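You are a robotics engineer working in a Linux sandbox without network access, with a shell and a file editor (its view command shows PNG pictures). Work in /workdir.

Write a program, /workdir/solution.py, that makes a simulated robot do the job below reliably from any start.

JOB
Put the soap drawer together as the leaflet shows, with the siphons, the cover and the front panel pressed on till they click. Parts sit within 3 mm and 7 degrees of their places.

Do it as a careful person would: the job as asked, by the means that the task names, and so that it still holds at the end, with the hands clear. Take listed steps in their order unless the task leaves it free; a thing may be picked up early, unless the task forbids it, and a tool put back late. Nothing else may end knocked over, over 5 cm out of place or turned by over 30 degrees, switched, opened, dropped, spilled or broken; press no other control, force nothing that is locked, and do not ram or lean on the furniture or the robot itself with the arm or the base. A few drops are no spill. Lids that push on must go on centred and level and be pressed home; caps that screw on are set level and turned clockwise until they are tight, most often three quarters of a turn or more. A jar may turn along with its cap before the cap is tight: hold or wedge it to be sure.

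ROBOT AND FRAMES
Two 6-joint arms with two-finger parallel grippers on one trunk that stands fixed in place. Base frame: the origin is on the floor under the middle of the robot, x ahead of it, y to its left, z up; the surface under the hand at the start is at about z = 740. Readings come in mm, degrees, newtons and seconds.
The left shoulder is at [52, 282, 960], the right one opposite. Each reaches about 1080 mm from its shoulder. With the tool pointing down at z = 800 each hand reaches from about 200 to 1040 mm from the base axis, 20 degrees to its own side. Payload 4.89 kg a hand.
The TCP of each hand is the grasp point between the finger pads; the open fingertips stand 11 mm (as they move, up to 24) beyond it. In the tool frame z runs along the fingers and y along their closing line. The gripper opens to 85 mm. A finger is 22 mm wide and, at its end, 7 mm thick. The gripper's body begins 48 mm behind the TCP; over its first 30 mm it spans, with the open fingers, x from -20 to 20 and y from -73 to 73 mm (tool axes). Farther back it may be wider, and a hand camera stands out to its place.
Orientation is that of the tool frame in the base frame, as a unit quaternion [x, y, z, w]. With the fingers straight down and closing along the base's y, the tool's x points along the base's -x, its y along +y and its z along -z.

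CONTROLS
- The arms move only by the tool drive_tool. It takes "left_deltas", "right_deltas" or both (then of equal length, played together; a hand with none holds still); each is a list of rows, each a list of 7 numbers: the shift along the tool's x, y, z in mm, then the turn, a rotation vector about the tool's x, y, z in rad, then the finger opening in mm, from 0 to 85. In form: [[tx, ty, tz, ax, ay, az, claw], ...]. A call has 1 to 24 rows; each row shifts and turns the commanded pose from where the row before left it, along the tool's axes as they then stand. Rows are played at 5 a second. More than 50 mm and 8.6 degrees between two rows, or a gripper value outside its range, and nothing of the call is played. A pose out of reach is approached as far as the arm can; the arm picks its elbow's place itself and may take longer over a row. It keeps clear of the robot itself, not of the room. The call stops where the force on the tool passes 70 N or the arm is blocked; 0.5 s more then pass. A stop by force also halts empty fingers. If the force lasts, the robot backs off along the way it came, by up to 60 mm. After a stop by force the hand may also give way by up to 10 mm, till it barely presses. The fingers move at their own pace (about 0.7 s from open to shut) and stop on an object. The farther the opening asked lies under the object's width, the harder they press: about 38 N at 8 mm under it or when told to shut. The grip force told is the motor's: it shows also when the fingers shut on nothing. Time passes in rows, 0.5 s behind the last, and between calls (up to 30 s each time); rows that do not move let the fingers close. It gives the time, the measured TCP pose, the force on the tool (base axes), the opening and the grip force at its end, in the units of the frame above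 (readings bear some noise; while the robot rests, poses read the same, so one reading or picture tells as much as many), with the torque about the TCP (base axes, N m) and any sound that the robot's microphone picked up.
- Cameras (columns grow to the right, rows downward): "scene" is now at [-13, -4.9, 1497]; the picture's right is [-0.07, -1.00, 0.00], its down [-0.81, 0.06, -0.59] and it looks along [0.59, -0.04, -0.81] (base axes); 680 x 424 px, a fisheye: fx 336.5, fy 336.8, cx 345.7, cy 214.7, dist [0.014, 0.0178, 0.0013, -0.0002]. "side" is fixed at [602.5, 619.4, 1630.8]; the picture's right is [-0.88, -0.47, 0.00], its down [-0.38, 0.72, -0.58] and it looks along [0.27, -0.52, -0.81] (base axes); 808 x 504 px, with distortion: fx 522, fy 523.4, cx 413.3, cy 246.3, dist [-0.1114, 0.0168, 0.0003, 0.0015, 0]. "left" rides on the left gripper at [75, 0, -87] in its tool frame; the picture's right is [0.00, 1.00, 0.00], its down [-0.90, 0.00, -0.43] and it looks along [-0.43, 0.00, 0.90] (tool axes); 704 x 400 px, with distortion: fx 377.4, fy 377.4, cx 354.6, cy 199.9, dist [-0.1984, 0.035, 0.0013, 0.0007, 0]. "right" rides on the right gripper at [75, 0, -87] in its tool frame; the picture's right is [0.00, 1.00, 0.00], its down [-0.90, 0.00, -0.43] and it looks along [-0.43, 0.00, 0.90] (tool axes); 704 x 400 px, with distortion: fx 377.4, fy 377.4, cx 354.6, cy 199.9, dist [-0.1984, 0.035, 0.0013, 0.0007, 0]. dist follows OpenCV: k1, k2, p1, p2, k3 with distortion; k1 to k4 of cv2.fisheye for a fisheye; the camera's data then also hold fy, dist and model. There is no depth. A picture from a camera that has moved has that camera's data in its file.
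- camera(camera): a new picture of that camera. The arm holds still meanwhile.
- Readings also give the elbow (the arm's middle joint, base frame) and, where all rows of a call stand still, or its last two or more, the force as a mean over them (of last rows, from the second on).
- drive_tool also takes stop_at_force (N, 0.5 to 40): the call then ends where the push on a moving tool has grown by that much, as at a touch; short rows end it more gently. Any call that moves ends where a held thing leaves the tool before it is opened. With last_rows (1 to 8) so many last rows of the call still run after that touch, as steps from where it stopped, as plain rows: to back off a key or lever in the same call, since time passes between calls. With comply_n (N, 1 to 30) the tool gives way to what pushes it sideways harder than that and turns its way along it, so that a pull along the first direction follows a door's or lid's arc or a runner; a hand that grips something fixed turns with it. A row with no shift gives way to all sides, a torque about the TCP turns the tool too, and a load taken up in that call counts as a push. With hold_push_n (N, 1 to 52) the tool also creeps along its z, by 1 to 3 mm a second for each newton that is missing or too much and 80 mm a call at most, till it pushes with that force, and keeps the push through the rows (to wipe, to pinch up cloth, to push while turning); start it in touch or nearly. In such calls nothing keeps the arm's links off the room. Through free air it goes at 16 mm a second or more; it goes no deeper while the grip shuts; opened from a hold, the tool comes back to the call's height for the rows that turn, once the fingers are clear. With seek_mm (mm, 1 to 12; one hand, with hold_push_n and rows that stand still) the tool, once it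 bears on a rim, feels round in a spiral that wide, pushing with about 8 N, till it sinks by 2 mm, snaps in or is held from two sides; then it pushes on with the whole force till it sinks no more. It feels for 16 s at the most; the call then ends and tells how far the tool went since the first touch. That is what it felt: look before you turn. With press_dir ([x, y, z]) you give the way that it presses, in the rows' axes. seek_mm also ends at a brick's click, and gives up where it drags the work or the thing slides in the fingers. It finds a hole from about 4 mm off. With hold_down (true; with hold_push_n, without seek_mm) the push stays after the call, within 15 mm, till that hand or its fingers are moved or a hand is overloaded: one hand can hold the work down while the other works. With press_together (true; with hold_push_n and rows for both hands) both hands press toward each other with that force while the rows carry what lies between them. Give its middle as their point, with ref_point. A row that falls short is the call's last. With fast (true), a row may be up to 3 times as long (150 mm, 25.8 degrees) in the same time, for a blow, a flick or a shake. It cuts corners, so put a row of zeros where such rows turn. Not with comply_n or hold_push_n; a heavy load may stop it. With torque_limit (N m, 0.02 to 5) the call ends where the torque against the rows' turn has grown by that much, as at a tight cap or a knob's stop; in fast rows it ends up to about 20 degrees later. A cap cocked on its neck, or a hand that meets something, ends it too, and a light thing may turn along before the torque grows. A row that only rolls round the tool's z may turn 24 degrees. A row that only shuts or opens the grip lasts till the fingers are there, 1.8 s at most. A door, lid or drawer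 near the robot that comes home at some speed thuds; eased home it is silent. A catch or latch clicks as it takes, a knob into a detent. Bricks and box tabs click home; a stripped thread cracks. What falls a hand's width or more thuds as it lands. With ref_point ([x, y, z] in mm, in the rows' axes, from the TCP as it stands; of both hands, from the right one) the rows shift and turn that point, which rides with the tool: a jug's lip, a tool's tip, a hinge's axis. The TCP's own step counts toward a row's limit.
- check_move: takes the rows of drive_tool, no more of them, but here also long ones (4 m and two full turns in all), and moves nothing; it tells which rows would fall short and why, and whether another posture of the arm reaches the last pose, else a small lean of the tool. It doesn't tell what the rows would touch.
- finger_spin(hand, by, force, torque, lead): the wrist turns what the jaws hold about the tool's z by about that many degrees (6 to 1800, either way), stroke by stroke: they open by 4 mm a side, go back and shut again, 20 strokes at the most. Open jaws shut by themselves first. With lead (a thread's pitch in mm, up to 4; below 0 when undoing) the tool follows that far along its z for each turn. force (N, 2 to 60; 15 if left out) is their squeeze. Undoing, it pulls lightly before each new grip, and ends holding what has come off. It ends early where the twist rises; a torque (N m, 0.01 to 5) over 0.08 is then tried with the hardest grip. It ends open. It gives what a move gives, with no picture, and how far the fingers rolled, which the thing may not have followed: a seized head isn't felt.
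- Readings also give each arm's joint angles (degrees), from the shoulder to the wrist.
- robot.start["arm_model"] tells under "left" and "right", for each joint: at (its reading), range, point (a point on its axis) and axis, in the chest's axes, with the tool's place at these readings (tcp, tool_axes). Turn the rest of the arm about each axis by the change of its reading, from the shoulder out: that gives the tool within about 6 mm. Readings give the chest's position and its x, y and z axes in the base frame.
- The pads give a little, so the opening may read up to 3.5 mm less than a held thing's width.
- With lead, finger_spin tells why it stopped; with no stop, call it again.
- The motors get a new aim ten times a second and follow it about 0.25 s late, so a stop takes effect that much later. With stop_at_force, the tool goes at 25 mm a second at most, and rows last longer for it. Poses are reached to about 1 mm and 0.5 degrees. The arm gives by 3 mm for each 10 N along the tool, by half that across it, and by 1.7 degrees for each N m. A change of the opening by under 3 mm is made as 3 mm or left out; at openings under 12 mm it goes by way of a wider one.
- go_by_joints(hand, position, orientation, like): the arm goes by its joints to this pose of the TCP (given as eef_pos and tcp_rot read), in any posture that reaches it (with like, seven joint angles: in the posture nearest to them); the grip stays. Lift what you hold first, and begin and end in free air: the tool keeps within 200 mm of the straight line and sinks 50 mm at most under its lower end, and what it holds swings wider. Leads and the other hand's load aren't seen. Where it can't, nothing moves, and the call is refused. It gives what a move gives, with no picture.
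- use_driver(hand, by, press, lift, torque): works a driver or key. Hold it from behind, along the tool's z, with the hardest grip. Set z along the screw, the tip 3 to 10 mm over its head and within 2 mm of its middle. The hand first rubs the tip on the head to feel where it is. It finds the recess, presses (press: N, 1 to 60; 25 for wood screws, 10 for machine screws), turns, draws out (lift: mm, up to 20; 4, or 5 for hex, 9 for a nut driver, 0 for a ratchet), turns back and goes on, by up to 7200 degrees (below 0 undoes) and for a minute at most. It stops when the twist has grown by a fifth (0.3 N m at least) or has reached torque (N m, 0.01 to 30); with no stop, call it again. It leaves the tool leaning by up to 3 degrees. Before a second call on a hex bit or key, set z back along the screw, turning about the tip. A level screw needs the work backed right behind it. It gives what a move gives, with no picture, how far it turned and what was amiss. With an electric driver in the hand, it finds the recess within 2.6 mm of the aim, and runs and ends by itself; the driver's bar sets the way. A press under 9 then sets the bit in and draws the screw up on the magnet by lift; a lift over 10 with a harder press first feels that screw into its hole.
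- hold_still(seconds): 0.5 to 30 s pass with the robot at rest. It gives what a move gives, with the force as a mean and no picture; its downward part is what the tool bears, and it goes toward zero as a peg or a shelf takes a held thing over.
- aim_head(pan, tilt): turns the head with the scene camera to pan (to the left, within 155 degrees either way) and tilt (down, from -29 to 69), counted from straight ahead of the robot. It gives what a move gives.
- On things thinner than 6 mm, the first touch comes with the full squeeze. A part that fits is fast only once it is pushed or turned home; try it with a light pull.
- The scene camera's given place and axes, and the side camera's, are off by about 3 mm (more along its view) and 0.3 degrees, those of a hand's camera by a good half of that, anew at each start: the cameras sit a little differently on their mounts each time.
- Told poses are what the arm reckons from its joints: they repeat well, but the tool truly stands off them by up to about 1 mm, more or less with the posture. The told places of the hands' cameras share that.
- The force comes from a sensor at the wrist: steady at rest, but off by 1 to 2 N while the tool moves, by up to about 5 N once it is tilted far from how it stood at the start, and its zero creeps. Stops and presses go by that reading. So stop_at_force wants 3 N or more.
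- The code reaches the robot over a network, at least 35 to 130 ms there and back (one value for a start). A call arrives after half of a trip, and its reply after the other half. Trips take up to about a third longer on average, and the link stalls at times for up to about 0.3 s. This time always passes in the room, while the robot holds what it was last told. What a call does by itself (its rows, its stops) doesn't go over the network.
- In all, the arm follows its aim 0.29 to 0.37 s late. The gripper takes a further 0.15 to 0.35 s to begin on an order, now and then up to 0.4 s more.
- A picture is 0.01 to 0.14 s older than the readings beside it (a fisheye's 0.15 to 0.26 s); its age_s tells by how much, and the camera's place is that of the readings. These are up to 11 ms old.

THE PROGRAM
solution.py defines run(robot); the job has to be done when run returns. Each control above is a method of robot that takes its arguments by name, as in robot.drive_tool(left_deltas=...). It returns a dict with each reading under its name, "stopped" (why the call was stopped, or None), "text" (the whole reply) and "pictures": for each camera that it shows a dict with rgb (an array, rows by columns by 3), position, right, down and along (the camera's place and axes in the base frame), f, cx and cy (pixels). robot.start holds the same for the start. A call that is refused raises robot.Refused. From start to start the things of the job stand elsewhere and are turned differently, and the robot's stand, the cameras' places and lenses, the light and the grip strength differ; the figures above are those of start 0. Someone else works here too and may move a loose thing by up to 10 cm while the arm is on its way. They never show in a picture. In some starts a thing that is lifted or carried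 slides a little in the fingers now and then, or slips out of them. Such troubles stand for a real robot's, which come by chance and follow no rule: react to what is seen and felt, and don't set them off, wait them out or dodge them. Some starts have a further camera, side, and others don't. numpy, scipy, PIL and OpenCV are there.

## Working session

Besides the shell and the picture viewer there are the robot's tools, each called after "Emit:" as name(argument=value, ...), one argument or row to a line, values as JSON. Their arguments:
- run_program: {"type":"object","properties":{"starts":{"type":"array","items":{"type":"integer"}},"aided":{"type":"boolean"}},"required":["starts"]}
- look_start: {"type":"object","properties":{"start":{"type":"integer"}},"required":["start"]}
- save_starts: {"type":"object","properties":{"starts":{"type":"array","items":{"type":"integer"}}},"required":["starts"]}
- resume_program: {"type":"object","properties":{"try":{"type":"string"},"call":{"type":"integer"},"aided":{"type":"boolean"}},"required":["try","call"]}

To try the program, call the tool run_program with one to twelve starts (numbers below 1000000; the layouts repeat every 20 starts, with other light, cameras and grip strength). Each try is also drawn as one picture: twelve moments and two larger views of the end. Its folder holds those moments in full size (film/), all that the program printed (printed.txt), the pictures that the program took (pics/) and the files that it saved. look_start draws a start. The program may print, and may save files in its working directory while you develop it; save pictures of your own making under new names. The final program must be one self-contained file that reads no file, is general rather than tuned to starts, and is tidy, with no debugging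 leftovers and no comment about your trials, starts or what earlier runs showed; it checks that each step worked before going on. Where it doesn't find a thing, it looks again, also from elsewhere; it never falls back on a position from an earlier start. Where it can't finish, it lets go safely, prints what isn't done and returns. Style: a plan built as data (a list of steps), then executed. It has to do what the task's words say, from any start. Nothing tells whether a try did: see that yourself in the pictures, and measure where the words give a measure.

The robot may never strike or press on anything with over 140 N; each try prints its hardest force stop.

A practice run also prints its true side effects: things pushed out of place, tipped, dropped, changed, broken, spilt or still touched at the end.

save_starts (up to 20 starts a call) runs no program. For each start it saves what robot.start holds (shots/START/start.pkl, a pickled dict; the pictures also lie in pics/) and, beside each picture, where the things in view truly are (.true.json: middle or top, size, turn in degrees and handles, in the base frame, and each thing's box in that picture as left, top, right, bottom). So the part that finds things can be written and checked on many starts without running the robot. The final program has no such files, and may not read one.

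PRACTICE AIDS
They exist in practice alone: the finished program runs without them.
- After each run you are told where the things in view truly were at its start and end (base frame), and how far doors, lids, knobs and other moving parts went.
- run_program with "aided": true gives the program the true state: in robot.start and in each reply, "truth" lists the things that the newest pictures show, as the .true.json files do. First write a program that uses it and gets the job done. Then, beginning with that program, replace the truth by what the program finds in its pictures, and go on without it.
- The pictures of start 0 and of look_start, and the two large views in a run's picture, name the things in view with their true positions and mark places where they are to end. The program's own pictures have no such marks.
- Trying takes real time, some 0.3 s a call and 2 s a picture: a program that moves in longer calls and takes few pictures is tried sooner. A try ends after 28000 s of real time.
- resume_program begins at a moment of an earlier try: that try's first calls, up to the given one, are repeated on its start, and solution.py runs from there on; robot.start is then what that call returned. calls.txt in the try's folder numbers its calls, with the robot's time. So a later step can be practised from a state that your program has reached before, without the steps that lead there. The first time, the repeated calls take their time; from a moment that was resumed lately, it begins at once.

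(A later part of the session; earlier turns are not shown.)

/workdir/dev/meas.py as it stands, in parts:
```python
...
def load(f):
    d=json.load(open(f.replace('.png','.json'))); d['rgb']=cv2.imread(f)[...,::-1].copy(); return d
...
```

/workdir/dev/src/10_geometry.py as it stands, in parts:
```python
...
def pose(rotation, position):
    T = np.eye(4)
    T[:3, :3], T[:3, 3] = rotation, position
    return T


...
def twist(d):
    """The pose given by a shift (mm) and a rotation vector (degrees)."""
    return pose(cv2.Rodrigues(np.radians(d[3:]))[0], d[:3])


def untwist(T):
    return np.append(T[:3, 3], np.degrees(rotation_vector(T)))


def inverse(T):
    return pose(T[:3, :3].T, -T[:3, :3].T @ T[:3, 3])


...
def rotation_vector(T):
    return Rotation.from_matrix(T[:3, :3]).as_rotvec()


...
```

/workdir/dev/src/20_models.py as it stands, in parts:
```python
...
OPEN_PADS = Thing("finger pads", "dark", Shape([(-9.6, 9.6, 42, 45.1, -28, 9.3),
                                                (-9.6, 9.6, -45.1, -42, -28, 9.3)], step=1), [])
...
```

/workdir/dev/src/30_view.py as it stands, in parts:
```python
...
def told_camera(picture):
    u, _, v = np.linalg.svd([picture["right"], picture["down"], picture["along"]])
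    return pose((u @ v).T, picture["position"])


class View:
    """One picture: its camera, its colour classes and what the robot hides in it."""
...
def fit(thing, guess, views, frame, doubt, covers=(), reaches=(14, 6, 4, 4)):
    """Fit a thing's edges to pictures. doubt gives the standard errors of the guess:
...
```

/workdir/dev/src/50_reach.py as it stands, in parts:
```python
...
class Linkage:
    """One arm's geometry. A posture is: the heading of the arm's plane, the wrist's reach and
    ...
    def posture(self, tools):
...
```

```bash
cd /workdir/dev && cat > src/60_arms.py <<'EOF'
# ----------------------------------------------------------------------------
# Driving the robot
# ----------------------------------------------------------------------------

PRESSES_N = (20.0, 36.0, 52.0)
STILL = np.eye(4)


class Mishap(Exception):
    """Something went otherwise than planned."""


class Rig:
    """The robot with its latest readings."""

    def __init__(self, robot):
        self.robot, self.reading = robot, robot.start
        self.table_hues = {}
        self.clicked = False
        self.arms = [Arm(self, "left"), Arm(self, "right")]

    def call(self, control, **arguments):
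        try:
            reply = getattr(self.robot, control)(**arguments)
        except self.robot.Refused as refusal:
            raise Mishap(f"{control} was refused: {refusal}") from refusal
        self.reading = {**self.reading, **reply}
        self.clicked |= any(sound in str(reply.get("heard")) for sound in ("snap", "click"))
        return reply

    def picture(self, name):
        return self.call("camera", camera=name)["pictures"][name]

    def view(self, name, picture, camera=None):
        """The first picture of each camera has to show the table as a whole."""
        view = View(picture, camera, np.vstack([arm.balls() for arm in self.arms]),
                    self.table_hues.get(name))
        self.table_hues[name] = view.table_hue
        return view

    def head_view(self):
        return self.view("scene", self.picture("scene"))


@dataclass
class Load:
    thing: Thing
    pose: np.ndarray      # in the tool frame
    grasp: Grasp
    gap: float            # the opening when it was taken
    unsure: bool = False  # it has moved in the fingers, and it is not known how


class Arm:
    def __init__(self, rig, side):
        self.rig, self.side = rig, side
        self.linkage = Linkage(np.add(rig.reading["chest position"],
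                                      rig.reading["arm_model"][side]["point"][0]))
        self.aim, self.claw = self.tool, 85.0
        self.mount = self.load = None

    @property
    def tool(self):
        return pose(Rotation.from_quat(self.read("tcp_rot")).as_matrix(), self.read("eef_pos"))

    @property
    def gap(self):
        return self.read("finger_gap")

    def read(self, name):
        return self.rig.reading[f"{self.side}_{name}"]

    def balls(self):
        return self.linkage.balls(self.linkage.posture(self.tool), self.gap)

    def own_side(self, T):
        """A pose meant for the left arm, mirrored if this is the right one."""
        return self.linkage.mirror @ T @ self.linkage.mirror

    def has_lost_load(self):
        return self.load is not None and self.gap < 0.3 * self.load.gap

    def view(self):
        """A new picture. The first one, with open fingers, tells how the camera is mounted."""
        picture = self.rig.picture(self.side)
        if self.mount is None:
            pads = fit(OPEN_PADS, self.tool, [View(picture)], self.tool,
                       (2, 2, 3, 0.01, 0.01, 0.01), reaches=(20, 12, 6, 4))
            tool = pads.pose if pads.support > 0.6 else self.tool
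            self.mount = inverse(tool) @ told_camera(picture)
        return self.rig.view(self.side, picture, self.tool @ self.mount)

    def move(self, *goals, step=45.0, **options):
        """Go through tool poses in straight lines, in steps of one length or of one for each
        goal. Tells whether the last one was reached."""
        marks = [self.aim]
        for goal, length in zip(goals, np.broadcast_to(step, len(goals))):
            start = marks[-1]
            d = untwist(inverse(start) @ goal)
            count = int(max(np.linalg.norm(d[:3]) / length, np.linalg.norm(d[3:]) / 8.4)) + 1
            marks += [start @ twist(d * i / count) for i in range(1, count)] + [goal]
        marks.append(marks[-1])
        for first in range(0, len(marks) - 1, 24):
            stretch = marks[first:first + 25]
            self.aim = stretch[-1]
            if not self._play([inverse(a) @ b for a, b in zip(stretch, stretch[1:])], **options):
                return False
        return True

    def go(self, *goals, **options):
        if not self.move(*goals, **options):
            raise Mishap(f"the {self.side} hand {self.rig.reading['stopped'] or 'fell short'}")

    def _play(self, legs, **options):
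        """Readings scatter round the commanded pose, so they correct it a share at a time."""
        rows = [[*map(float, (*leg[:3, 3], *rotation_vector(leg), self.claw))] for leg in legs]
        stopped = self.rig.call("drive_tool", **{f"{self.side}_deltas": rows}, **options)["stopped"]
        off = untwist(inverse(self.aim) @ self.tool)
        arrived = not stopped and np.abs(off).max() < 4
        self.aim = self.aim @ twist(0.3 * off) if arrived else self.tool
        if self.has_lost_load():
            raise Mishap(f"the {self.load.thing.name} has slipped out of the fingers")
        return arrived

    def set_fingers(self, opening):
        if self.claw != min(opening, 85.0):
            self.claw = min(opening, 85.0)
            self._play([STILL] * 2)

    def press(self):
        """Push down, harder and harder till something clicks, then ease off."""
        down = (-self.aim[2, :3]).tolist()
        for force in PRESSES_N:
            if not self.rig.clicked:
                self._play([STILL] * 8, hold_push_n=force, press_dir=down)
        self._play([STILL] * 8, hold_push_n=2.0, press_dir=down)
        self.aim = self.tool
EOF
grep -h "left the tool" ../runs/009*/log.txt | cut -c1-130; grep -h -A1 "left the tool" ../runs/009*/log.txt | grep -v "left the" | head -3 | cut -c1-100; for r in ../runs/009*; do grep -A3 "#.*left the tool" $r/log.txt | grep "^  #" | grep -v "left the" | head -1| cut -c1-110; done; grep -h "rows24" ../runs/009_start41/log.txt | head -3 | cut -c1-150; grep -l "HANDLING drawer (" ../runs/*/log.txt
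```

```text
  #44 t103.7 l rows22 [721.7, 72.4, 823.8] F [0.1, -1.1, -0.4] gap 0.0 stopped in row 6 (left hand): the held thing left the tool;
MISHAP the left hand was stopped in row 6 (left hand): the held thing left the tool; the commanded pose is now the measured one
  #73 t178.7 r rows7 ('stop_at_force', 6.0) [672.8, 204.9, 815.3] F [1.0, 1.9, -0.5] gap 0.0 stopped in row 3 (right hand): the he
  #199 t438.2 r rows17 [920.1, -337.3, 892.3] F [0.2, 0.2, 0.4] gap 0.0 stopped in row 8 (right hand): the held thing left the too
MISHAP the right hand was stopped in row 8 (right hand): the held thing left the tool; the commanded pose is now the measured one
  #242 t523.5 r rows24 [824.0, -315.9, 944.1] F [-0.1, -0.1, 0.4] gap 0.0 stopped in row 13 (right hand): the held thing left the 
MISHAP the right hand was stopped in row 13 (right hand): the held thing left the tool; the commanded pose is now the measured one
  #285 t615.4 r rows24 [740.0, -389.3, 884.9] F [-0.6, -5.5, 0.6] gap 0.0 stopped in row 18 (right hand): the held thing left the 
MISHAP the right hand was stopped in row 18 (right hand): the held thing left the tool; the commanded pose is now the measured one
  #26 t62.4 l rows16 [649.0, 35.5, 912.1] F [0.9, 1.2, 0.3] gap 0.0 stopped in row 11 (left hand): the held thing left the tool; t
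MISHAP the left hand was stopped in row 11 (left hand): the held thing left the tool; the commanded pose is now the measured one
  #27 t63.6 l rows15 [752.8, -136.7, 908.5] F [0.1, 0.2, 0.4] gap 0.0 stopped in row 12 (left hand): the held thing left the tool;
MISHAP the left hand was stopped in row 12 (left hand): the held thing left the tool; the commanded pose is now the measured one
  #54 t119.6 r rows24 [505.8, 206.6, 869.0] F [-1.1, -0.3, 2.5] gap 0.0 stopped in row 20 (right hand): the held thing left the to
MISHAP the right hand was stopped in row 20 (right hand): the held thing left the tool; the commanded pose is now the measured one
  #45 t105.8 l rows7 [721.2, 101.5, 864.6] F [0.3, -1.3, -1.0] gap 0.0 
--
  let_go blue siphon in drawer [-352.5  -48.6   16.3   -0.    -0.1   42.3]
  #45 t105.8 l rows7 [721.2, 101.5, 864.6] F [0.3, -1.3, -1.0] gap 0.0 
  #27 t67.9 l rows24 [505.7, 396.6, 1106.1] F [0.5, -0.2, -0.1] gap 0.0 
  #28 t69.1 l rows24 [564.7, 355.7, 1077.3] F [0.3, -0.7, 0.2] gap 0.0 
  #55 t121.8 r rows7 [528.8, 184.2, 907.4] F [-1.0, -0.2, 1.3] gap 0.0 
  #42 t100.0 l rows24 [711.1, 151.7, 830.0] F [-0.3, -0.4, -0.4] gap 14.0 
  #118 t239.8 l rows24 [501.3, 399.9, 1112.3] F [0.0, 0.1, -0.6] gap 26.4 
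  #148 t291.6 r rows24 [666.3, 34.3, 890.4] F [-0.5, 0.7, -0.3] gap 23.6 
```

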